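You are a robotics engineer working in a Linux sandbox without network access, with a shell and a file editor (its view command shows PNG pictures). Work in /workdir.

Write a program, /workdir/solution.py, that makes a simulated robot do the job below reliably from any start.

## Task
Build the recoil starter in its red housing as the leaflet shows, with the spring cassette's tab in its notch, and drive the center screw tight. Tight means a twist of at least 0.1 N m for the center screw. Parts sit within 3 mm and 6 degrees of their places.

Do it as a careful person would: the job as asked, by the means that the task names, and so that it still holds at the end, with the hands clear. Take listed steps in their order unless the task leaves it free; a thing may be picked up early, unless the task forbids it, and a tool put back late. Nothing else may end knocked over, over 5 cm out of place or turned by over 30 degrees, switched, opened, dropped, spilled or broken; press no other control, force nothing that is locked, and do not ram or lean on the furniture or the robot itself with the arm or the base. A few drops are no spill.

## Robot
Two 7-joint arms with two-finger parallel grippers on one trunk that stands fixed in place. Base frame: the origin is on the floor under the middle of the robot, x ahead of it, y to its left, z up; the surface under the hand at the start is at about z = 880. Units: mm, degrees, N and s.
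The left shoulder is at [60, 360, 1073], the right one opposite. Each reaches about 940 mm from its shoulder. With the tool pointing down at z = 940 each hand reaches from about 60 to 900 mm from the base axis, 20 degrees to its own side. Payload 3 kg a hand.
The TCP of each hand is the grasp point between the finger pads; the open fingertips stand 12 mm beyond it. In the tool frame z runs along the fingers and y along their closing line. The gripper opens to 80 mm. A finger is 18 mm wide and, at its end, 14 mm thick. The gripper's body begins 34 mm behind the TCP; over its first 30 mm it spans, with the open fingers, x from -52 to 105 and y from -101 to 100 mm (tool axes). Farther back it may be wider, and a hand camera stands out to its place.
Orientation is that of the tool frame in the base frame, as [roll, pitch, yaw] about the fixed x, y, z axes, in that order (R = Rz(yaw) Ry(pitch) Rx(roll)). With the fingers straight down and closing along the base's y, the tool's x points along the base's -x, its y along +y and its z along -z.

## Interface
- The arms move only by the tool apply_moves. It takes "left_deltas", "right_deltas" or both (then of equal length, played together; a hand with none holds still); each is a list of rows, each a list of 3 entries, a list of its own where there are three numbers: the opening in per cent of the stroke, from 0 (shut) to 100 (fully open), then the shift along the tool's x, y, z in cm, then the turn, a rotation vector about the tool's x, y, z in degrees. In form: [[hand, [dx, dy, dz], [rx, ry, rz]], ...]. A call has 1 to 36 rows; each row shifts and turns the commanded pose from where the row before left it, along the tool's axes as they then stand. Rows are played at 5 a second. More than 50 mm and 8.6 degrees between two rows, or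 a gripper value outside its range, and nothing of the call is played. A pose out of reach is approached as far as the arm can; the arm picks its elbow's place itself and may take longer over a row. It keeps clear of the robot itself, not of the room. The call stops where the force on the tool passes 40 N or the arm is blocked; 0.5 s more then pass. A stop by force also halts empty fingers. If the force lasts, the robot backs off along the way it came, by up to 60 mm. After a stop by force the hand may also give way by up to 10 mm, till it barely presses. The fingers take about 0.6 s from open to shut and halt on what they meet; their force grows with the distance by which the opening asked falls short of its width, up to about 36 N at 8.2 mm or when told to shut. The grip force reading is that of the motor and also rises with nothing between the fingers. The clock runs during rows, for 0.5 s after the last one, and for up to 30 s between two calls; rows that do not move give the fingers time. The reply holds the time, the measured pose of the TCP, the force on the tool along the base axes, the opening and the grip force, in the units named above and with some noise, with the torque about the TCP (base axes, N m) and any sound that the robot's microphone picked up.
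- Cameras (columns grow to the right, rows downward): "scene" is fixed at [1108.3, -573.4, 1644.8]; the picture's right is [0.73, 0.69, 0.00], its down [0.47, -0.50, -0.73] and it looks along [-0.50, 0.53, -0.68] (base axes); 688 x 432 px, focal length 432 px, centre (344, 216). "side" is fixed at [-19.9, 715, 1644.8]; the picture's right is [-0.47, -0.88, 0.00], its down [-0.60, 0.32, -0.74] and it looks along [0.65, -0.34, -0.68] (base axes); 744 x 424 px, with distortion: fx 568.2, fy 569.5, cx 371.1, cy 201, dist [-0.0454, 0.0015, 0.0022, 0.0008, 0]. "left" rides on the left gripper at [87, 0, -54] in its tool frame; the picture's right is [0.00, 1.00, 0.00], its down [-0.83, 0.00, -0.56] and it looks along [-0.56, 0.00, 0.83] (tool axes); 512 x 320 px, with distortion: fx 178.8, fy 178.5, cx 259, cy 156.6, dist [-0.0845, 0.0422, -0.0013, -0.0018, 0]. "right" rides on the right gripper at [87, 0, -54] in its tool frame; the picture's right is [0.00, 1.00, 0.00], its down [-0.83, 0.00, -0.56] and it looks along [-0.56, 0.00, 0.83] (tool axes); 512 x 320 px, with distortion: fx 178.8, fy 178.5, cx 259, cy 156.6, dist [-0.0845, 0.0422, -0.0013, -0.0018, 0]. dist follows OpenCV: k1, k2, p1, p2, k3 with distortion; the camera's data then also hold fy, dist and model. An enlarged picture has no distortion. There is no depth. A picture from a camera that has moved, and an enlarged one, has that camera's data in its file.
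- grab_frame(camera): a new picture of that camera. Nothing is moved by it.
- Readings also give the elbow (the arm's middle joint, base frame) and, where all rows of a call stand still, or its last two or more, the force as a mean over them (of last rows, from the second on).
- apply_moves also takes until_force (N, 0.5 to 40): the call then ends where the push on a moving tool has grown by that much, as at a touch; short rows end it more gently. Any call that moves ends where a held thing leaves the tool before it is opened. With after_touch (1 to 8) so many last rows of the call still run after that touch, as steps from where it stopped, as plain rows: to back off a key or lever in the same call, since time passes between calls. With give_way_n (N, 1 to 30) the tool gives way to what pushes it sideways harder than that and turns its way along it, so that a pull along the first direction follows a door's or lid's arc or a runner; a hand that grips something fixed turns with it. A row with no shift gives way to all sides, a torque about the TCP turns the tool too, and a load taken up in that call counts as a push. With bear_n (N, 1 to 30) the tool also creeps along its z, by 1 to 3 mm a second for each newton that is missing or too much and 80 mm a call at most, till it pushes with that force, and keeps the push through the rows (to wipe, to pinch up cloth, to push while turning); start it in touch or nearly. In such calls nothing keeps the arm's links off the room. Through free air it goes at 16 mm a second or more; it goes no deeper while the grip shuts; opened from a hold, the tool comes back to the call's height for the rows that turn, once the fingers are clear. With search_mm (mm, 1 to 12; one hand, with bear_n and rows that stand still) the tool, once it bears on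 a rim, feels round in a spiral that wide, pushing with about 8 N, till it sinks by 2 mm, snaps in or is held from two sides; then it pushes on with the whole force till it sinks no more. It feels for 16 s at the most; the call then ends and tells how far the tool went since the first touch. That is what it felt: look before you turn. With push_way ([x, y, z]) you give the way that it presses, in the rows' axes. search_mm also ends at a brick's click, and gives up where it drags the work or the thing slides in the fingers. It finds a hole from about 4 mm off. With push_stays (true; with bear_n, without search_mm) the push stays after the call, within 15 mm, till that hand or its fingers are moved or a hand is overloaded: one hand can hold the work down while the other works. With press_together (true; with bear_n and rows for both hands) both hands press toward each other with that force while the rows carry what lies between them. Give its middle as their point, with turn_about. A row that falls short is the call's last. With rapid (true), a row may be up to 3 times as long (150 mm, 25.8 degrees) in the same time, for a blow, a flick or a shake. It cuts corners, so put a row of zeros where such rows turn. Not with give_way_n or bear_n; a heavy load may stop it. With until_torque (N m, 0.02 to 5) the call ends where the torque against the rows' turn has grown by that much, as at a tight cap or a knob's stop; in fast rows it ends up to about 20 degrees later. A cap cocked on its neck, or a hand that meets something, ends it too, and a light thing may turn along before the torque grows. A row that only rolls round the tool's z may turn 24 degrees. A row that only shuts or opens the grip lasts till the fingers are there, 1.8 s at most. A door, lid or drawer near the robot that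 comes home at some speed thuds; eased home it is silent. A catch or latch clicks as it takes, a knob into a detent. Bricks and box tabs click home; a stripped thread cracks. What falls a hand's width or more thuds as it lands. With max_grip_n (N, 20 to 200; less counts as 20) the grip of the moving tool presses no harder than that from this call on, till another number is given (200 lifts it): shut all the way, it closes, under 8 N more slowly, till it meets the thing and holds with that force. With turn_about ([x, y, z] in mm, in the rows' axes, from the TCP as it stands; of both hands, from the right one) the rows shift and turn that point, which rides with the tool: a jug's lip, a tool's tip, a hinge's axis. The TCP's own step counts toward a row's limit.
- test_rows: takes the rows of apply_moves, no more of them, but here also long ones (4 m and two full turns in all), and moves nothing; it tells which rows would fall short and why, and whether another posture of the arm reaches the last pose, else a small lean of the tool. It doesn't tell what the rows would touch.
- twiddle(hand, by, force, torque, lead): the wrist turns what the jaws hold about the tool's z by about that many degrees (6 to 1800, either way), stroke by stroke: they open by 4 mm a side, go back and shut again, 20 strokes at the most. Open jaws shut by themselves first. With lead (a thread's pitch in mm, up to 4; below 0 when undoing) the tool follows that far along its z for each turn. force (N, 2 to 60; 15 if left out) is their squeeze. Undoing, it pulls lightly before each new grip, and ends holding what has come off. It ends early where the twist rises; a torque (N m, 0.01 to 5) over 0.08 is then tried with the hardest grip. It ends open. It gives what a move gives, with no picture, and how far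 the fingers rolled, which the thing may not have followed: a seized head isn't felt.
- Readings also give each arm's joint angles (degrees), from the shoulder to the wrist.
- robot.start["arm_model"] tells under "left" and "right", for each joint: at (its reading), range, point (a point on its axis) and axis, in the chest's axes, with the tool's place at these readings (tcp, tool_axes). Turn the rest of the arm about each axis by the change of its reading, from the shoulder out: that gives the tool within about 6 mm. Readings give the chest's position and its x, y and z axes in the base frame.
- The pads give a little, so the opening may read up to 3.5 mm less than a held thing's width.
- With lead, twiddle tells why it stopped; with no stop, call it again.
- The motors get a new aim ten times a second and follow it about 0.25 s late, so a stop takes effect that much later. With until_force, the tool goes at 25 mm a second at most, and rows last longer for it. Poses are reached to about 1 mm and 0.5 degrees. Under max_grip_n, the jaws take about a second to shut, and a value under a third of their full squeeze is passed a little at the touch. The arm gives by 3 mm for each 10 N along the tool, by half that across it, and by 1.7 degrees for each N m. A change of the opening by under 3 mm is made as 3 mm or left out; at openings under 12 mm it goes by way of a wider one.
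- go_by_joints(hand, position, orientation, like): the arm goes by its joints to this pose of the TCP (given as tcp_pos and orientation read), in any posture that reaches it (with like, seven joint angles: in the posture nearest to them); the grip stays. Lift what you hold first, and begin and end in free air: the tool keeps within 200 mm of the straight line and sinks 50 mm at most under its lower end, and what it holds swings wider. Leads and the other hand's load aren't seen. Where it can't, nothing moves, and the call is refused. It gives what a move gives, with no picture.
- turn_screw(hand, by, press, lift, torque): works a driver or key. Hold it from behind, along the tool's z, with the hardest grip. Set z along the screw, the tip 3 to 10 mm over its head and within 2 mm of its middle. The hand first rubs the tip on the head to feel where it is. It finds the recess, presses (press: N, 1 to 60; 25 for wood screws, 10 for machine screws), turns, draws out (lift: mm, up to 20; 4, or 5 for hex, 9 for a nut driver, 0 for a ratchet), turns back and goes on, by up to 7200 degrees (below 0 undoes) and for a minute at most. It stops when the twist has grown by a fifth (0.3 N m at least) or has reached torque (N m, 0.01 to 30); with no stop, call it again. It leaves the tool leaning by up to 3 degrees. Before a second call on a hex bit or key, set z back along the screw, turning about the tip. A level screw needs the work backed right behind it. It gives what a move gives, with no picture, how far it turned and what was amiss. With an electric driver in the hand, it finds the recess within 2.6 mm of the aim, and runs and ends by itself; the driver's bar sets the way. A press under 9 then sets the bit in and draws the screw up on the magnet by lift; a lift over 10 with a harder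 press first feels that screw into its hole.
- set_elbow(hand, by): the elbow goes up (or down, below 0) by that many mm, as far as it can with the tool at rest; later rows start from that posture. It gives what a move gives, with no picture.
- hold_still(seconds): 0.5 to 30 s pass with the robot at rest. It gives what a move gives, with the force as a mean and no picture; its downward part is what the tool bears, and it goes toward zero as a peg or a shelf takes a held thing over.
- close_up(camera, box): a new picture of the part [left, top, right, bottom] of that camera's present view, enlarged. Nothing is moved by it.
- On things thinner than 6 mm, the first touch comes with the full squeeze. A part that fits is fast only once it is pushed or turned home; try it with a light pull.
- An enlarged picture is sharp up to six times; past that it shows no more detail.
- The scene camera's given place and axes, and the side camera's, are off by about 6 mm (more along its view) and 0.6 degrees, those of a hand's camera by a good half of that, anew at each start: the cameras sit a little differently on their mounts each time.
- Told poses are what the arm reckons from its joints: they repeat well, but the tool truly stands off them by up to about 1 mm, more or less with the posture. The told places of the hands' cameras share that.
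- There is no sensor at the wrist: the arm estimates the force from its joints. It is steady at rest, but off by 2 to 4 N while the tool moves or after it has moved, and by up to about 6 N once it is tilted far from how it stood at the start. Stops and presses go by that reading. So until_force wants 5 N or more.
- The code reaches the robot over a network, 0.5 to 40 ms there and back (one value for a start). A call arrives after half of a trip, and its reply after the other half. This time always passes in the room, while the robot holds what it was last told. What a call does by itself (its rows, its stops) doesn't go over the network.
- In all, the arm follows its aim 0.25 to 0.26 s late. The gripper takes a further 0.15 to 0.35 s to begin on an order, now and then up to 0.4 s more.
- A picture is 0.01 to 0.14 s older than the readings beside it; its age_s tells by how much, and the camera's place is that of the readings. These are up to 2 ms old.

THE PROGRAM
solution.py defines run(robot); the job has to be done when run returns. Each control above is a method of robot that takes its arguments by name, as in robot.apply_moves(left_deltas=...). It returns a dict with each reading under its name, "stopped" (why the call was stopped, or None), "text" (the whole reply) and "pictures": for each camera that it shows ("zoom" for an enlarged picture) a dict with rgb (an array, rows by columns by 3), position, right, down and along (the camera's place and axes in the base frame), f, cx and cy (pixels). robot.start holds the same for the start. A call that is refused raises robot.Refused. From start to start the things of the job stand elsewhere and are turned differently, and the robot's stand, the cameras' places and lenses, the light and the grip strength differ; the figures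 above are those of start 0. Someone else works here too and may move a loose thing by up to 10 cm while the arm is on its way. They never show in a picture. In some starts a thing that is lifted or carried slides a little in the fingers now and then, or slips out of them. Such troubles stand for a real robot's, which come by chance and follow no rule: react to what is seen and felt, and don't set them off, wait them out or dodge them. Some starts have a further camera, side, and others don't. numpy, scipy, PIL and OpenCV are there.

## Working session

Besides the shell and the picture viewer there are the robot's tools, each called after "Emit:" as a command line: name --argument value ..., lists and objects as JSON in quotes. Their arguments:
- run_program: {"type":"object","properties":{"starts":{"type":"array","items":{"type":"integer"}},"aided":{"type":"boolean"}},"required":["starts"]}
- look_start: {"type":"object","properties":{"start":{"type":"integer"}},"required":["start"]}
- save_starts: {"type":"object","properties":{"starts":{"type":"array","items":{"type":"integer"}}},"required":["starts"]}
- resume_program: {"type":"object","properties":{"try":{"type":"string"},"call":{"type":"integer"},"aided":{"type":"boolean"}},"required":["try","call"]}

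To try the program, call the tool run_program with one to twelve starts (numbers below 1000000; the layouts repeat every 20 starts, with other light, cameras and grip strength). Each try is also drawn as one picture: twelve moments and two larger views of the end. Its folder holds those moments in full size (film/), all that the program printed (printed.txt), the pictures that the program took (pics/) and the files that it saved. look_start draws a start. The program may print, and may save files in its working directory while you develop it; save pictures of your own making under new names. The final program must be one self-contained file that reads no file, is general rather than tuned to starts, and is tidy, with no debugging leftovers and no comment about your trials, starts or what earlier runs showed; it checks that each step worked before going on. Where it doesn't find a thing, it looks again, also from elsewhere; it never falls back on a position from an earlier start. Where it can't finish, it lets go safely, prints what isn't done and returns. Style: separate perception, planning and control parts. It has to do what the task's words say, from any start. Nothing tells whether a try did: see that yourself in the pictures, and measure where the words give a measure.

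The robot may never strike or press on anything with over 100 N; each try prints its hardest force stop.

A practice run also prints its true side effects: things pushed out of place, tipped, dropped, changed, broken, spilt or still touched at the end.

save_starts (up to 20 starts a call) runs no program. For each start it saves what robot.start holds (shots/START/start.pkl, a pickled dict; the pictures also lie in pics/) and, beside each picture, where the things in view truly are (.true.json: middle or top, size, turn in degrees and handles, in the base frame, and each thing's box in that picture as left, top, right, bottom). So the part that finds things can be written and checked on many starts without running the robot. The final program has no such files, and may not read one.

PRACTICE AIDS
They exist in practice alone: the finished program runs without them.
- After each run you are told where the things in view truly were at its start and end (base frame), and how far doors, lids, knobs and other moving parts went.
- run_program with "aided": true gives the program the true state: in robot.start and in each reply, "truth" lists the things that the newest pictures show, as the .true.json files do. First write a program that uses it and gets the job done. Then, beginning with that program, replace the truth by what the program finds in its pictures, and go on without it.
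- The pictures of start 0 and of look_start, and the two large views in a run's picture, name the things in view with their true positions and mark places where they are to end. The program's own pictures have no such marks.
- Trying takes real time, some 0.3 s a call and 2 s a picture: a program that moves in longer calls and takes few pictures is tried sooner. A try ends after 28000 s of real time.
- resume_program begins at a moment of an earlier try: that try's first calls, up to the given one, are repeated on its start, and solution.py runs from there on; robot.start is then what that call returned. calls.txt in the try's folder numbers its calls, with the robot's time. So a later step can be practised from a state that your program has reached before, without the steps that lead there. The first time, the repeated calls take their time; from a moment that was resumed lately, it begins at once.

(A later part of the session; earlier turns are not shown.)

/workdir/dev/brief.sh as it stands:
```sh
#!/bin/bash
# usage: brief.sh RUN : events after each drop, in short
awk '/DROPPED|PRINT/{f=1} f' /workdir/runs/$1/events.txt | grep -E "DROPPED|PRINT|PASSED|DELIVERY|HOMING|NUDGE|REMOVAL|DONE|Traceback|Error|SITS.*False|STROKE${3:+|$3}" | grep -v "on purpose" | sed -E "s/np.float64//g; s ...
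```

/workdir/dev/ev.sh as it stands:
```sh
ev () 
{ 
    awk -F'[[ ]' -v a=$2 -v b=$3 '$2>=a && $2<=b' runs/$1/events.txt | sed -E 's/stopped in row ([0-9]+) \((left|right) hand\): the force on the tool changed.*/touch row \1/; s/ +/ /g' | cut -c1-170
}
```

Emit:
run_program --starts '[37,38,39,40,41,42,43,44]'

```text
start 37: the program ran to its end; ended at 735 s after 445 calls; force stops 0; side effects: none; picture: runs/047_start37/film.png
truly, at the start (base frame, mm): spring cassette middle [785.0, 268.0, 894.0], turned -35.0 degrees; rope reel middle [768.0, 162.0, 902.0], turned -70.0 degrees; starter pawl middle [772.0, -172.0, 902.0], turned -90.0 degrees; starter pawl middle [772.0, -220.0, 902.0], turned -90.0 degrees; friction collar middle [838.0, -210.0, 894.0], turned -90.0 degrees; friction plate middle [840.0, -300.0, 894.0], turned -90.0 degrees; center screw middle [768.0, -270.0, 902.0], turned -90.0 degrees; cross screwdriver middle [694.0, -248.0, 904.0], turned -90.0 degrees; starter housing middle [777.0, -1.0, 915.0], turned -90.0 degrees; starter job board middle [768.0, -20.0, 903.0], turned -90.0 degrees; tire inflator pressure dial middle [922.0, 5.0, 940.0], turned to 0.0 degrees (shut 0.0, open 120.0); tire inflator start button middle [929.0, -50.0, 928.0], slid to -0.0 (shut 0.0, open 4.0)
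truly, at the end (base frame, mm): spring cassette middle [763.0, -20.0, 899.0], turned -90.0 degrees; rope reel middle [768.0, -19.0, 917.0], turned -91.0 degrees; starter pawl middle [770.0, -38.0, 927.0], turned -91.0 degrees; starter pawl middle [766.0, 0.0, 927.0], turned 90.0 degrees; friction collar middle [768.0, -19.0, 932.0], turned 0.0 degrees; friction plate middle [768.0, -20.0, 943.0], turned -92.0 degrees; center screw middle [768.0, -20.0, 943.0], turned -157.0 degrees; cross screwdriver middle [693.0, -247.0, 904.0], turned -90.0 degrees; starter leaflet middle [662.0, 607.0, 1013.0], turned -55.0 degrees; maple block middle [770.0, -590.0, 915.0], turned 100.0 degrees; starter job board middle [768.0, -20.0, 903.0], turned -90.0 degrees; starter housing middle [777.0, -1.0, 915.0], turned -91.0 degrees
truly, parts that move: tire inflator pressure dial turns from 0 (shut) to 120 (open) degrees: 0 at the start, 0 to 0 on the way, 0 at the end; tire inflator start button slides from 0 (shut) to 4 (open) mm: -0 at the start, -0 to -0 on the way, -0 at the end; measuring drawer slides from 0 (shut) to 352 (open) mm: 0 at the start, 0 to 0 on the way, 0 at the end; spanners drawer slides from 0 (shut) to 352 (open) mm: 0 at the start, 0 to 0 on the way, 0 at the end; locks drawer slides from 0 (shut) to 352 (open) mm: 0 at the start, 0 to 0 on the way, 0 at the end
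[444 731s] The starter is built and its screw is tight.

start 38: the program ran to its end; ended at 753 s after 449 calls; force stops 0; side effects: none; picture: runs/047_start38/film.png
truly, at the start (base frame, mm): spring cassette middle [785.0, 268.0, 894.0], turned -35.0 degrees; rope reel middle [768.0, 162.0, 902.0], turned -70.0 degrees; starter pawl middle [772.0, -172.0, 902.0], turned -90.0 degrees; starter pawl middle [772.0, -220.0, 902.0], turned -90.0 degrees; friction collar middle [838.0, -210.0, 894.0], turned -90.0 degrees; friction plate middle [840.0, -300.0, 894.0], turned -90.0 degrees; starter housing middle [777.0, -1.0, 915.0], turned -90.0 degrees; starter job board middle [768.0, -20.0, 903.0], turned -90.0 degrees; cross screwdriver middle [694.0, -248.0, 904.0], turned -90.0 degrees
truly, at the end (base frame, mm): spring cassette middle [764.0, -20.0, 899.0], turned -91.0 degrees; rope reel middle [768.0, -20.0, 917.0], turned -90.0 degrees; starter pawl middle [766.0, -1.0, 927.0], turned 90.0 degrees; starter pawl middle [770.0, -39.0, 927.0], turned -91.0 degrees; friction collar middle [768.0, -20.0, 932.0], turned -120.0 degrees; friction plate middle [768.0, -20.0, 943.0], turned -92.0 degrees; cross screwdriver middle [694.0, -248.0, 904.0], turned -90.0 degrees; starter leaflet middle [672.0, 592.0, 1013.0], turned -56.0 degrees; maple block middle [770.0, -590.0, 915.0], turned 100.0 degrees; starter job board middle [768.0, -20.0, 903.0], turned -90.0 degrees; starter housing middle [777.0, -1.0, 915.0], turned -90.0 degrees
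truly, parts that move: measuring drawer slides from 0 (shut) to 352 (open) mm: 0 at the start, 0 to 0 on the way, 0 at the end; spanners drawer slides from 0 (shut) to 352 (open) mm: 0 at the start, 0 to 0 on the way, 0 at the end; tire inflator pressure dial turns from 0 (shut) to 120 (open) degrees: 0 at the start, 0 to 0 on the way, 0 at the end; tire inflator start button slides from 0 (shut) to 4 (open) mm: -0 at the start, -0 to -0 on the way, -0 at the end; locks drawer slides from 0 (shut) to 352 (open) mm: 0 at the start, 0 to 0 on the way, 0 at the end
[448 749s] The starter is built and its screw is tight.

start 39: the program ran to its end; ended at 735 s after 441 calls; force stops 0; side effects: none; picture: runs/047_start39/film.png
truly, at the start (base frame, mm): spring cassette middle [785.0, 268.0, 894.0], turned -35.0 degrees; rope reel middle [768.0, 162.0, 902.0], turned -70.0 degrees; starter pawl middle [772.0, -172.0, 902.0], turned -90.0 degrees; starter pawl middle [772.0, -220.0, 902.0], turned -90.0 degrees; friction collar middle [838.0, -210.0, 894.0], turned -90.0 degrees; friction plate middle [840.0, -300.0, 894.0], turned -90.0 degrees; center screw middle [768.0, -270.0, 902.0], turned -90.0 degrees; cross screwdriver middle [694.0, -248.0, 904.0], turned -90.0 degrees; starter housing middle [777.0, -1.0, 915.0], turned -90.0 degrees; starter job board middle [768.0, -20.0, 903.0], turned -90.0 degrees
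truly, at the end (base frame, mm): spring cassette middle [764.0, -20.0, 899.0], turned -91.0 degrees; rope reel middle [768.0, -20.0, 917.0], turned -91.0 degrees; starter pawl middle [770.0, -39.0, 927.0], turned -91.0 degrees; starter pawl middle [766.0, -1.0, 927.0], turned 90.0 degrees; friction collar middle [768.0, -20.0, 932.0], turned -120.0 degrees; friction plate middle [769.0, -20.0, 943.0], turned -92.0 degrees; center screw middle [769.0, -20.0, 943.0], turned -167.0 degrees; cross screwdriver middle [696.0, -248.0, 904.0], turned -90.0 degrees; starter leaflet middle [712.0, 639.0, 1013.0], turned -66.0 degrees; maple block middle [770.0, -590.0, 915.0], turned 100.0 degrees; starter job board middle [769.0, -20.0, 903.0], turned -90.0 degrees; starter housing middle [777.0, -1.0, 915.0], turned -90.0 degrees
truly, parts that move: measuring drawer slides from 0 (shut) to 352 (open) mm: 0 at the start, 0 to 0 on the way, 0 at the end; spanners drawer slides from 0 (shut) to 352 (open) mm: 0 at the start, 0 to 0 on the way, 0 at the end; tire inflator pressure dial turns from 0 (shut) to 120 (open) degrees: 0 at the start, 0 to 0 on the way, 0 at the end; tire inflator start button slides from 0 (shut) to 4 (open) mm: -0 at the start, -0 to -0 on the way, -0 at the end; locks drawer slides from 0 (shut) to 352 (open) mm: 0 at the start, 0 to 0 on the way, 0 at the end
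[440 731s] The starter is built and its screw is tight.

start 40: the program ran to its end; ended at 733 s after 428 calls; force stops 0; side effects: none; picture: runs/047_start40/film.png
truly, at the start (base frame, mm): spring cassette middle [785.0, 268.0, 894.0], turned -35.0 degrees; rope reel middle [768.0, 162.0, 902.0], turned -70.0 degrees; starter pawl middle [772.0, -172.0, 902.0], turned -90.0 degrees; starter pawl middle [772.0, -220.0, 902.0], turned -90.0 degrees; friction collar middle [838.0, -210.0, 894.0], turned -90.0 degrees; friction plate middle [840.0, -300.0, 894.0], turned -90.0 degrees; center screw middle [768.0, -270.0, 902.0], turned -90.0 degrees; cross screwdriver middle [694.0, -248.0, 904.0], turned -90.0 degrees; starter housing middle [777.0, -1.0, 915.0], turned -90.0 degrees; starter job board middle [768.0, -20.0, 903.0], turned -90.0 degrees; tire inflator pressure dial middle [922.0, 5.0, 940.0], turned to 0.0 degrees (shut 0.0, open 120.0)
truly, at the end (base frame, mm): spring cassette middle [764.0, -20.0, 899.0], turned -90.0 degrees; rope reel middle [768.0, -20.0, 917.0], turned -91.0 degrees; starter pawl middle [767.0, -1.0, 927.0], turned 89.0 degrees; starter pawl middle [770.0, -39.0, 927.0], turned -91.0 degrees; friction collar middle [768.0, -20.0, 932.0], turned -120.0 degrees; friction plate middle [768.0, -20.0, 943.0], turned -91.0 degrees; center screw middle [768.0, -20.0, 943.0], turned -124.0 degrees; cross screwdriver middle [697.0, -244.0, 904.0], turned -89.0 degrees; starter leaflet middle [650.0, 643.0, 1013.0], turned -66.0 degrees; maple block middle [770.0, -590.0, 915.0], turned 100.0 degrees; starter job board middle [768.0, -20.0, 903.0], turned -90.0 degrees; starter housing middle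 [777.0, -1.0, 915.0], turned -90.0 degrees
truly, parts that move: tire inflator pressure dial turns from 0 (shut) to 120 (open) degrees: 0 at the start, 0 to 0 on the way, 0 at the end; measuring drawer slides from 0 (shut) to 352 (open) mm: 0 at the start, 0 to 0 on the way, 0 at the end; spanners drawer slides from 0 (shut) to 352 (open) mm: 0 at the start, 0 to 0 on the way, 0 at the end; tire inflator start button slides from 0 (shut) to 4 (open) mm: -0 at the start, -0 to -0 on the way, -0 at the end; locks drawer slides from 0 (shut) to 352 (open) mm: 0 at the start, 0 to 0 on the way, 0 at the end
[427 729s] The starter is built and its screw is tight.

start 41: the program ran to its end; ended at 950 s after 576 calls; force stops 0; side effects: none; picture: runs/047_start41/film.png
truly, at the start (base frame, mm): spring cassette middle [785.0, 268.0, 894.0], turned -35.0 degrees; rope reel middle [768.0, 162.0, 902.0], turned -70.0 degrees; starter pawl middle [772.0, -172.0, 902.0], turned -90.0 degrees; starter pawl middle [772.0, -220.0, 902.0], turned -90.0 degrees; friction collar middle [838.0, -210.0, 894.0], turned -90.0 degrees; friction plate middle [840.0, -300.0, 894.0], turned -90.0 degrees; center screw middle [768.0, -270.0, 902.0], turned -90.0 degrees; cross screwdriver middle [694.0, -248.0, 904.0], turned -90.0 degrees; starter housing middle [777.0, -1.0, 915.0], turned -90.0 degrees; starter job board middle [768.0, -20.0, 903.0], turned -90.0 degrees
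truly, at the end (base frame, mm): spring cassette middle [764.0, -20.0, 899.0], turned -90.0 degrees; rope reel middle [769.0, -20.0, 917.0], turned -91.0 degrees; starter pawl middle [767.0, -1.0, 927.0], turned 91.0 degrees; starter pawl middle [770.0, -39.0, 927.0], turned -92.0 degrees; friction collar middle [769.0, -19.0, 932.0], turned -1.0 degrees; friction plate middle [769.0, -19.0, 943.0], turned -93.0 degrees; center screw middle [769.0, -20.0, 943.0], turned -172.0 degrees; cross screwdriver middle [695.0, -247.0, 904.0], turned -90.0 degrees; starter leaflet middle [716.0, 588.0, 1013.0], turned -71.0 degrees; maple block middle [770.0, -590.0, 915.0], turned 100.0 degrees; starter job board middle [769.0, -20.0, 903.0], turned -90.0 degrees; starter housing middle [778.0, -1.0, 915.0], turned -90.0 degrees
truly, parts that move: measuring drawer slides from 0 (shut) to 352 (open) mm: 0 at the start, 0 to 0 on the way, 0 at the end; spanners drawer slides from 0 (shut) to 352 (open) mm: 0 at the start, 0 to 0 on the way, 0 at the end; tire inflator pressure dial turns from 0 (shut) to 120 (open) degrees: 0 at the start, 0 to 0 on the way, 0 at the end; tire inflator start button slides from 0 (shut) to 4 (open) mm: -0 at the start, -0 to -0 on the way, -0 at the end; locks drawer slides from 0 (shut) to 352 (open) mm: 0 at the start, 0 to 0 on the way, 0 at the end
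[147 234s] Trying again: the rope reel is no longer where it was.
[575 946s] The starter is built and its screw is tight.

start 42: the program ran to its end; ended at 712 s after 413 calls; force stops 0; side effects: none; picture: runs/047_start42/film.png
truly, at the start (base frame, mm): spring cassette middle [785.0, 268.0, 894.0], turned -35.0 degrees; rope reel middle [768.0, 162.0, 902.0], turned -70.0 degrees; starter pawl middle [772.0, -172.0, 902.0], turned -90.0 degrees; starter pawl middle [772.0, -220.0, 902.0], turned -90.0 degrees; friction collar middle [838.0, -210.0, 894.0], turned -90.0 degrees; friction plate middle [840.0, -300.0, 894.0], turned -90.0 degrees; cross screwdriver middle [694.0, -248.0, 904.0], turned -90.0 degrees
truly, at the end (base frame, mm): spring cassette middle [763.0, -20.0, 899.0], turned -90.0 degrees; rope reel middle [769.0, -20.0, 917.0], turned -90.0 degrees; starter pawl middle [771.0, -39.0, 927.0], turned -91.0 degrees; friction collar middle [769.0, -20.0, 932.0], turned -119.0 degrees; friction plate middle [769.0, -19.0, 943.0], turned -93.0 degrees; cross screwdriver middle [693.0, -248.0, 904.0], turned -90.0 degrees; starter leaflet middle [719.0, 631.0, 1013.0], turned -70.0 degrees; maple block middle [770.0, -590.0, 915.0], turned 100.0 degrees; starter job board middle [768.0, -20.0, 903.0], turned -90.0 degrees; starter housing middle [777.0, -1.0, 915.0], turned -90.0 degrees
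truly, parts that move: measuring drawer slides from 0 (shut) to 352 (open) mm: 0 at the start, 0 to 0 on the way, 0 at the end; spanners drawer slides from 0 (shut) to 352 (open) mm: 0 at the start, 0 to 0 on the way, 0 at the end; tire inflator pressure dial turns from 0 (shut) to 120 (open) degrees: 0 at the start, 0 to 0 on the way, 0 at the end; tire inflator start button slides from 0 (shut) to 4 (open) mm: -0 at the start, -0 to -0 on the way, -0 at the end; locks drawer slides from 0 (shut) to 352 (open) mm: 0 at the start, 0 to 0 on the way, 0 at the end; bronze bushing slides from 0 (shut) to 17 (open) mm: 0 at the start, 0 to 0 on the way, 0 at the end
[412 708s] The starter is built and its screw is tight.

start 43: the program ran to its end; ended at 741 s after 446 calls; force stops 0; side effects: none; picture: runs/047_start43/film.png
truly, at the start (base frame, mm): spring cassette middle [785.0, 268.0, 894.0], turned -35.0 degrees; rope reel middle [768.0, 162.0, 902.0], turned -70.0 degrees; starter pawl middle [772.0, -172.0, 902.0], turned -90.0 degrees; starter pawl middle [772.0, -220.0, 902.0], turned -90.0 degrees; friction collar middle [838.0, -210.0, 894.0], turned -90.0 degrees; friction plate middle [840.0, -300.0, 894.0], turned -90.0 degrees; center screw middle [768.0, -270.0, 902.0], turned -90.0 degrees; cross screwdriver middle [694.0, -248.0, 904.0], turned -90.0 degrees; starter housing middle [777.0, -1.0, 915.0], turned -90.0 degrees; starter leaflet middle [637.0, 622.0, 1013.0], turned -59.0 degrees; starter job board middle [768.0, -20.0, 903.0], turned -90.0 degrees; tire inflator pressure dial middle [922.0, 5.0, 940.0], turned to 0.0 degrees (shut 0.0, open 120.0)
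truly, at the end (base frame, mm): spring cassette middle [764.0, -20.0, 899.0], turned -91.0 degrees; rope reel middle [768.0, -20.0, 917.0], turned -91.0 degrees; starter pawl middle [766.0, -1.0, 927.0], turned 90.0 degrees; starter pawl middle [769.0, -39.0, 927.0], turned -91.0 degrees; friction collar middle [768.0, -20.0, 932.0], turned -120.0 degrees; friction plate middle [768.0, -20.0, 943.0], turned -78.0 degrees; center screw middle [768.0, -20.0, 943.0], turned -153.0 degrees; cross screwdriver middle [696.0, -248.0, 904.0], turned -90.0 degrees; starter leaflet middle [637.0, 622.0, 1013.0], turned -59.0 degrees; maple block middle [770.0, -590.0, 915.0], turned 100.0 degrees; starter job board middle [768.0, -20.0, 903.0], turned -90.0 degrees; starter housing middle [777.0, -1.0, 915.0], turned -90.0 degrees
truly, parts that move: tire inflator pressure dial turns from 0 (shut) to 120 (open) degrees: 0 at the start, 0 to 0 on the way, 0 at the end; tire inflator start button slides from 0 (shut) to 4 (open) mm: -0 at the start, -0 to -0 on the way, -0 at the end
[445 737s] The starter is built and its screw is tight.

start 44: the program ran to its end; ended at 1031 s after 683 calls; force stops 0; side effects: none; picture: runs/047_start44/film.png
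truly, at the start (base frame, mm): spring cassette middle [785.0, 268.0, 894.0], turned -35.0 degrees; rope reel middle [768.0, 162.0, 902.0], turned -70.0 degrees; starter pawl middle [772.0, -172.0, 902.0], turned -90.0 degrees; starter pawl middle [772.0, -220.0, 902.0], turned -90.0 degrees; friction collar middle [838.0, -210.0, 894.0], turned -90.0 degrees; friction plate middle [840.0, -300.0, 894.0], turned -90.0 degrees; cross screwdriver middle [694.0, -248.0, 904.0], turned -90.0 degrees; starter housing middle [777.0, -1.0, 915.0], turned -90.0 degrees
truly, at the end (base frame, mm): spring cassette middle [763.0, -20.0, 899.0], turned -90.0 degrees; rope reel middle [767.0, -19.0, 917.0], turned -90.0 degrees; starter pawl middle [770.0, -39.0, 927.0], turned -92.0 degrees; starter pawl middle [765.0, 0.0, 927.0], turned 90.0 degrees; friction plate middle [767.0, -20.0, 943.0], turned -92.0 degrees; cross screwdriver middle [693.0, -247.0, 904.0], turned -90.0 degrees; starter leaflet middle [703.0, 628.0, 1013.0], turned -78.0 degrees; maple block middle [770.0, -590.0, 915.0], turned 100.0 degrees; starter job board middle [768.0, -20.0, 903.0], turned -90.0 degrees; starter housing middle [777.0, -1.0, 915.0], turned -90.0 degrees
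truly, parts that move: measuring drawer slides from 0 (shut) to 352 (open) mm: 0 at the start, 0 to 0 on the way, 0 at the end; spanners drawer slides from 0 (shut) to 352 (open) mm: 0 at the start, 0 to 0 on the way, 0 at the end; tire inflator pressure dial turns from 0 (shut) to 120 (open) degrees: 0 at the start, 0 to 0 on the way, 0 at the end; tire inflator start button slides from 0 (shut) to 4 (open) mm: -0 at the start, -0 to -0 on the way, -0 at the end; locks drawer slides from 0 (shut) to 352 (open) mm: 0 at the start, 0 to 0 on the way, 0 at the end
[173 238s] Trying again: the friction collar does not sit in its place.
[287 371s] Trying again: the pawl slipped out of the fingers.
[327 426s] Trying again: the pawl slipped out of the fingers.
[414 538s] Trying again: the pawl does not sit in its place.
[682 1027s] The starter is built and its screw is tight.
```

```bash
cd /workdir; for s in 37 38 39 40 41 42 43 44; do echo -n "$s: "; grep -E "STROKE" runs/047_start$s/events.txt | sed 's/np.float64//g' | tail -1 | cut -c1-170; done; dev/brief.sh 047_start44 170 | head -30; cat dev/hooks.py
```

```text
37: [429 705s] STROKE True 0.25 [766.9 -19.4 965.7]
38: [435 726s] STROKE True 0.21 [767.5 -19.9 965.9]
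39: [423 703s] STROKE True -0.52 [769.8 -21.  965.1]
40: [413 705s] STROKE True -0.21 [769.  -19.6 962.1]
41: [558 918s] STROKE True -0.36 [771.4 -18.2 965.2]
42: [396 682s] STROKE True -0.03 [768.5 -20.  965. ]
43: [430 712s] STROKE True -0.49 [766.5 -20.  963.9]
44: [665 999s] STROKE True 0.07 [768.8 -19.  966.1]
173 PRINT the collar does not sit in its place.
183 SITS collar False 
187 DELIVERY collar (right, 22.9, cost, 7.4, (58.0)) 0.7s
235 SITS pawl False 
239 DELIVERY pawl (right, 30, cost, 5.1, (-56.0)) 0.8s
271 SITS pawl False 
275 DELIVERY pawl (right, 30, cost, 6.2, (-53.0)) 0.3s
287 PRINT the pawl slipped out of the fingers.
315 DELIVERY pawl (right, 30, cost, 5.7, (-54.0)) 0.3s
327 PRINT the pawl slipped out of the fingers.
355 DELIVERY pawl (right, 7, cost, 18.4, (-58.0), ONWARD, (left, 30, cost, 0.0, (-74.0))) 1.0s
389 PASSED left 29.1
414 SITS pawl False 
414 PRINT the pawl does not sit in its place.
436 SITS pawl False 
440 DELIVERY pawl (right, 30, cost, 7.2, (-54.0)) 0.2s
501 SITS plate False 
506 DELIVERY plate (right, 25.8, cost, 2.7, (26.0)) 2.1s
538 SITS screw False 
542 DELIVERY screw (right, 10.8, cost, 1.3, (26.0)) 1.8s
665 STROKE True 0.07 [768.8 -19. 966.1]
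682 PRINT The starter is built and its screw is tight.


# ---- dev hooks ----
import pickle, time, traceback
np.set_printoptions(suppress=True, linewidth=190, precision=1)
LOG = []; EVENTS = []; _STATE = {'t': 0, 'n': 0}
def _v(T): return None if T is None else np.r_[origin(T), turn_of(T)].round(1).tolist()
def note(*a):
    line = f"[{_STATE['n']} {_STATE['t']:.0f}s] " + ' '.join(str(x) for x in a); EVENTS.append(line)
def _wrap(owner, name, after):
    old = getattr(owner, name) if isinstance(owner, type) else owner[name]
    def new(*a, **k):
        t0 = time.process_time()
        r = old(*a, **k); after(r, time.process_time() - t0, *a, **k); return r
    if isinstance(owner, type): setattr(owner, name, new)
    else: owner[name] = new
def _call(r, dt, body, control, **k):
    _STATE['t'] = r.get('time_s', _STATE['t']); _STATE['n'] += 1
    extra = [l[:130] for l in r['text'].split('\n') if not l.startswith(('stops so far', 'left_', 'right_', 'chest', 'time_s', 'left joints', 'right joints'))]
    if extra and control != 'close_up': note('   !', control, extra)
    if control == 'close_up': _STATE['truth'] = [t for t in r.get('truth', []) if 'size' in t]
_wrap(Body, 'call', _call)
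def _view(v, dt, arm, point, radius):
    import sys
    f = sys._getframe(2); tags = []
    while f and len(tags) < 8:
        if f.f_code.co_name not in ('new', '<listcomp>', 'views'): tags.append(f.f_code.co_name)
        f = f.f_back
    v.index = len(LOG)
    LOG.append(dict(jpg=cv2.imencode('.png', v.rgb.astype(np.uint8))[1], f=v.focal, centre=v.centre, camera=v.camera, white=v.white, tool=v.blinds[0][1] @ inverse(FINGER_AXES), opening=arm.opening,
                    side=arm.side, tags=tags, truth=_STATE.get('truth'), n=_STATE['n'], point=point, held=arm.hold and (arm.hold.item.part.name, arm.hold.frame)))
_wrap(Arm, 'view', _view)
_NAMES = {id(s): p.name + k for p in (HOUSING, CASSETTE, REEL, COLLAR, PAWL, PLATE, SCREW, DRIVER) for s, k in ((p.shape, ''), (p.standing, '*')) if s}
FITS = []
def _fitnote(kind):
    def after(r, dt, what, *a, **k):
        import sys
        if kind == 'identify': a = a[1:]
        views, frame, others, *a = a
        if kind != 'identify' and sys._getframe(2).f_code.co_name in ('track', 'identify', 'respun', 'likeliest'): return
        name = what.name if isinstance(what, Part) else _NAMES[id(what)]
        FITS.append(dict(kind=kind, name=name, views=[v.index for v in views], frame=frame, others=[(_NAMES.get(id(s)), f) for s, f in others], args=() if kind == 'identify' else a, pose=r.pose, support=r.support, caller=sys._getframe(2).f_code.co_name))
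        note(f'  #{len(FITS) - 1}', kind, name, sys._getframe(2).f_code.co_name, f'sup {r.support:.2f}', _v(r.pose), 'd', np.r_[origin(r.pose) - origin(frame), turn_of(r.pose @ inverse(frame))], f'{dt:.1f}s')
    return after
for _k in ('identify', 'track', 'refine'): _wrap(globals(), _k, _fitnote(_k))
_wrap(globals(), 'guess', lambda r, dt, part, tidy, view, *a: note('  guess', part.name, getattr(view, 'index', 'scene'), [(origin(f).round().tolist(), round(float(tilt_of(f))), round(float(s), 2)) for f, s in r[:3]], f'{dt:.1f}s'))
_wrap(globals(), 'calibrate', lambda r, dt, *a: note('calibrate', f'sup {r[2]:.2f}', r[1], _v(inverse(a[2]) @ r[0]), f'{dt:.1f}s'))
_wrap(Arm, 'settle', lambda r, dt, arm, tool, point=FINGERTIP * UP: note('    settled', point_in(arm.pose, point) - point_in(tool, point), turn_of(arm.pose @ inverse(tool))))
_wrap(Arm, 'grip', lambda r, dt, arm, gap, **k: gap == 0 and note("    grip", arm.opening, arm.reading("finger_force")))
_wrap(Arm, 'play', lambda r, dt, arm, rows, *a, **k: 'bear_n' in k and note('    torque', arm.torque, 'yaw', azimuth(axis(arm.pose)).round(), 'tip', origin(arm.pose @ arm.hold.frame)))
_wrap(Builder, 'stroke', lambda r, dt, b, arm: note('STROKE', r, arm.torque, origin(arm.pose @ arm.hold.frame)))
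_wrap(Builder, 'insert', lambda r, dt, b, arm, goal: note('INSERTED', arm.hold.item.part.name, origin(arm.pose @ arm.hold.frame) - origin(arm.hold.item.goal(arm.pose @ arm.hold.frame)), arm.reading('force')))
_wrap(Item, 'sits', lambda r, dt, item: item.base and note('SITS', item.part.name, r, _v(inverse(item.goal(item.pose)) @ item.pose)))
_print = print
def print(*a): note('PRINT', *a); _print(f"[{_STATE['n']} {_STATE['t']:.0f}s]", *a)
_run = run
def run(robot):
    try: _run(robot)
    except Exception: note(traceback.format_exc()); _print(traceback.format_exc()[-900:])
    finally:
        pickle.dump(dict(views=LOG, fits=FITS), open('log.pkl', 'wb')); open('events.txt', 'w').write('\n'.join(EVENTS) + '\n')
def _tr(pl, item, r):
    if r is None: return None
    s = (r.side, r.width, _v(r.grasp), 'cost', round(float(r.cost), 1), 'goal', _v(r.goal), 'twist', pl.reach[r.side].twist(r.goal @ r.grasp).round())
    return s + (('ONWARD', _tr(pl, item, r.onward)) if r.onward else ())
for _k in ('delivery', 'homing', 'nudge', 'removal'): _wrap(Planner, _k, lambda r, dt, pl, item, *a, _k=_k: note(_k.upper(), item.part.name, _tr(pl, item, r), f'{dt:.1f}s'))
_wrap(Builder, 'pass_on', lambda r, dt, *a: note('PASSED', r.side, r.opening))
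_wrap(Builder, 'take', lambda r, dt, b, item, plan: note('TAKEN', item.part.name, r.side, np.round(r.reading('joint angles')), 'tilt', tilt_of(r.hold.source).round()))
_print0 = print
def print(*a):
    if 'on purpose' in str(a): note('PRINT', *a)
    else: _print0(*a)
_wrap(Builder, 'fetch', lambda r, dt, b, item, planning: item.part is DRIVER and note('FETCHED', _tr(b.planner, item, r[1])))
```

View /workdir/runs/047_start44/film.png

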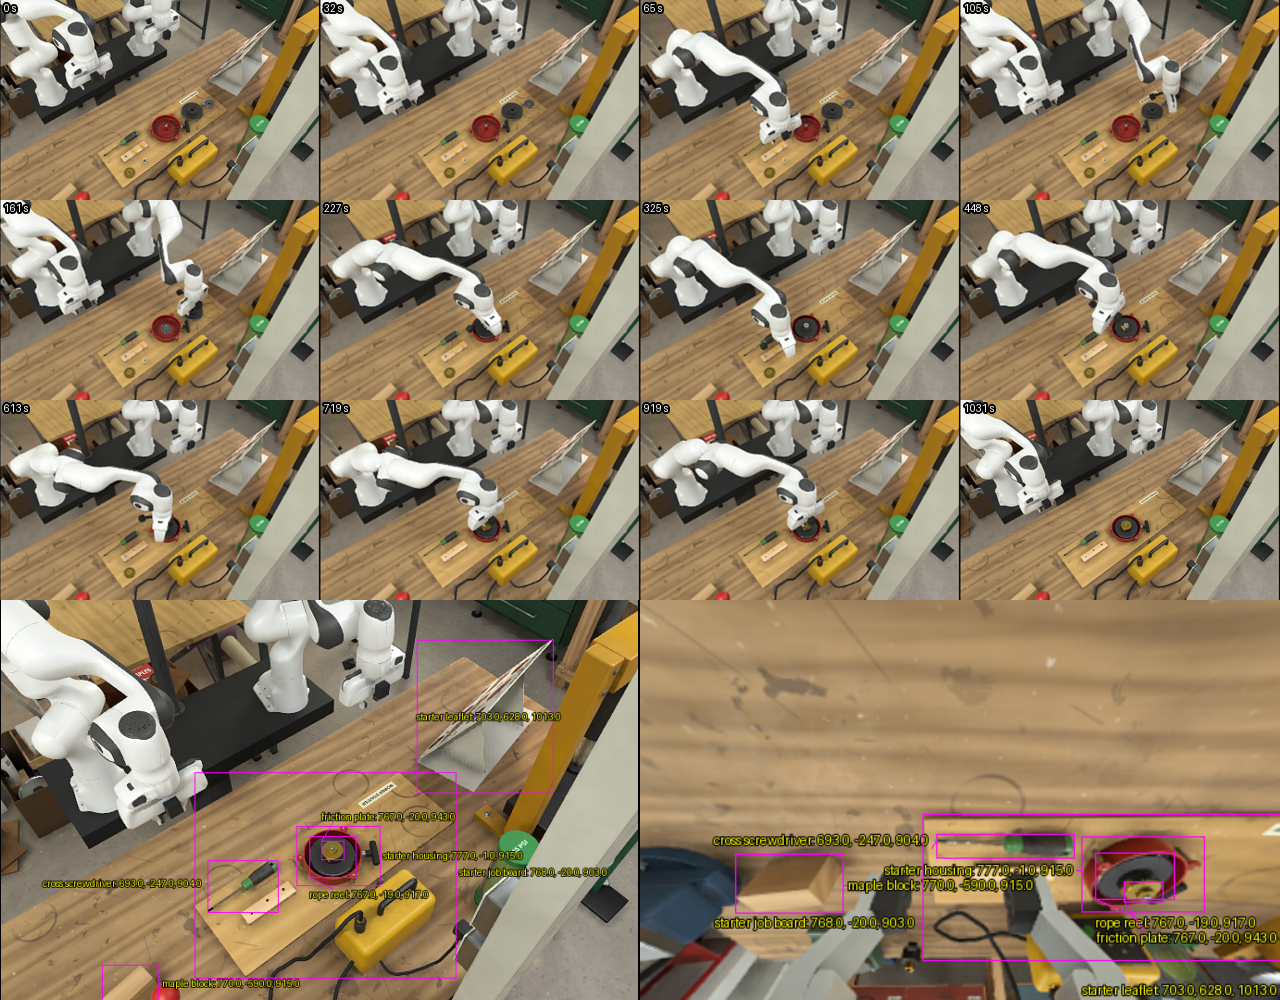

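```bash
cd /workdir; cat dev/strokes.py; for s in 37 38 39 40 41 42 43 44; do echo -n "$s: "; grep -E "torque|STROKE" runs/047_start$s/events.txt | awk '/STROKE/{printf "| after %s %s ", $4, $5; next}{printf "%s ", $4}'; echo; done | cut -c1-260; . dev/ev.sh; ev 047_start44 146 186 | cut -c1-150; ev 047_start44 389 414 | cut -c1-150
```

```text
import sys,re
for r in sys.argv[1:]:
    print('==',r); cur=[]
    for l in open(r+'/events.txt'):
        m=re.search(r'torque (\S+) yaw (\S+) tip \[\s*(\S+)\s+(\S+)\s+(\S+)\s*\]',l)
        if m: cur.append([float(a) for a in m.groups()])
        if 'screwdriver measure_bit' in l: print('   ',re.sub(r' +',' ',l.split('measure_bit')[1].strip())[:90])
        if 'STROKE' in l: print('  xy',cur[0][2:4],cur[-1][2:4],' '.join('%.1f/%d'%(c[4]-950,100*c[0]) for c in cur),l.split('STROKE')[1][:12]); cur=[]
37: 0.13 -0.01 0.06 0.08 0.16 0.05 0.17 0.58 0.46 0.52 0.6 0.54 0.6 0.84 0.98 0.21 | after True 0.25 
38: -0.04 -0.08 -0.03 0.19 0.14 0.22 0.37 0.38 0.49 0.5 0.64 0.55 0.64 1.05 0.54 | after True 0.21 
39: -0.16 -0.04 -0.17 -0.16 -0.19 -0.14 0.09 0.17 0.08 -0.08 0.24 0.13 0.35 0.17 0.28 0.32 0.3 -0.54 | after True -0.52 
40: -0.43 -0.12 -0.26 -0.16 -0.1 -0.12 -0.02 0.33 0.4 0.01 | after True -0.21 
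41: 0.15 -0.13 0.08 0.15 -0.06 0.02 0.04 -0.21 -0.17 -0.28 -0.39 -0.34 -0.35 -0.32 -0.29 -0.41 -0.27 -0.15 | after False -0.27 0.04 0.24 0.01 0.14 0.14 -0.08 -0.11 -0.1 -0.23 -0.28 -0.24 -0.24 -0.25 -0.33 -0.42 -0.41 -0.34 -0.26 | after False -0.25 -0.12 -0.01
42: 0.16 -0.01 0.01 -0.09 -0.08 0.01 0.14 0.36 0.19 0.57 0.43 0.38 0.53 0.62 0.64 0.56 0.71 -0.2 | after True -0.03 
43: -0.58 -0.44 -0.62 -0.56 -0.48 -0.45 -0.16 -0.2 -0.11 -0.1 -0.21 0.12 0.06 0.28 -0.5 | after True -0.49 
44: -0.02 -0.31 0.09 0.03 -0.03 0.47 0.19 0.4 0.43 0.7 0.73 0.74 0.84 0.03 | after True 0.07 
[147 206s] settled [ 0.1 0.1 -0.5] [ 0.3 -0.1 -0.1]
[150 211s] grip 22.1 19.9
[151 212s] TAKEN friction collar right [14. 59. -6. 48. 6. 72. 9.] tilt 0.0
[155 218s] #25 track friction collar measure_held sup 0.64 [767.5, -15.9, 945.0, -3.2, 4.1, 89.7] d [-1.3 4.9 -3. -4.4 0.7 0. ] 0.2s
[155 218s] #26 track housing refit_base sup 0.83 [768.0, -18.4, 889.2, 0.1, 0.0, -0.1] d [-1.1 2. 0.5 0.1 0. -0.3] 0.3s
[161 224s] settled [-0.3 0.4 0.4] [-0.1 0. -0.2]
[162 227s] ! apply_moves ["touch row 13
[164 230s] INSERTED friction collar [0.2 1.3 0.9] [-1.1, 2.2, 5.6]
[170 236s] #27 track housing align sup 0.94 [768.8, -19.2, 888.8, 0.0, 0.1, -0.1] d [ 0.7 -0.8 -0.4 -0.1 0.1 -0. ] 0.4s
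[173 238s] #28 track housing align sup 0.85 [769.4, -19.2, 889.2, 0.0, -0.1, 0.0] d [ 1.4 -0.9 0. -0.1 -0.1 0.1] 0.4s
[173 238s] #29 track friction collar inspect sup 0.55 [767.8, -19.3, 932.3, 18.7, -15.2, 88.5] d [-0.5 -2.1 4.2 21.3 2.2 -0. ] 0.2s
[173 238s] SITS friction collar False [-0.8, 0.3, 5.1, 2.3, -21.5, 0.0]
[173 238s] PRINT Trying again: the friction collar does not sit in its place.
[177 242s] #30 identify housing examine sup 0.55 [768.6, -19.1, 889.6, 0.1, 0.3, 119.6] d [ 0.6 -0.7 0.5 0.1 0.1 119.7] 0.9s
[180 245s] #31 track housing align sup 0.94 [769.3, -19.4, 889.3, -0.0, -0.0, -0.2] d [ 1.3 -1.1 0.1 -0.2 -0.1 -0.1] 0.4s
[183 247s] #32 track housing align sup 0.93 [769.3, -19.8, 888.6, -0.0, 0.0, -0.1] d [ 1.3 -1.5 -0.5 -0.2 -0. -0. ] 0.4s
[183 247s] #33 track rope reel inspect sup 0.88 [768.3, -18.6, 904.4, 0.4, -0.3, -0.0] d [ 0. -0.1 0. 0.2 0. -0.2] 0.4s
[183 247s] SITS rope reel True [0.3, -0.1, 0.3, 0.2, -0.3, 0.0]
[183 247s] SITS friction collar False [-0.8, 0.3, 5.1, 2.3, -21.5, 0.0]
[389 502s] PASSED left 29.1
[396 516s] #86 track pawl measure_held sup 0.95 [774.2, -3.2, 943.8, -0.5, -0.8, -179.6] d [-0.7 -1.7 0.7 -0.8 0.4 0.3] 0.2s
[396 516s] #87 track rope reel refit_base sup 0.87 [767.9, -22.2, 904.1, -0.8, 0.3, 0.4] d [ 0.8 -2.2 -0.9 -0.8 0.3 -0. ] 0.2s
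[402 522s] settled [ 0.4 -0.2 0.1] [0.3 0.1 0.1]
[404 526s] INSERTED pawl [-0. 0.1 -0.5] [1.7, 0.8, -0.6]
[411 536s] #88 track housing align sup 0.83 [768.1, -18.1, 888.8, -0.0, 0.2, -0.3] d [ 0.6 3.7 -0. -0.1 0. -0.2] 0.4s
[414 538s] #89 track housing align sup 0.87 [768.9, -20.2, 888.8, 0.1, 0.0, 0.1] d [ 1.4 1.6 0. 0. -0.2 0.2] 0.4s
[414 538s] #90 track rope reel refit_base sup 0.75 [767.8, -21.7, 904.1, 0.2, -0.1, 0.4] d [-0.1 0.4 -0. 0.2 -0.1 -0. ] 0.4s
[414 538s] #91 track pawl* inspect sup 0.98 [776.3, -2.8, 926.7, -0.0, -0.3, 176.3] d [ 0.3 -0.4 0.8 -0. -0.5 -3.6] 0.2s
[414 538s] SITS pawl False [-0.4, -0.1, -0.2, 0.0, -0.0, -4.1]
[414 538s] PRINT Trying again: the pawl does not sit in its place.
```

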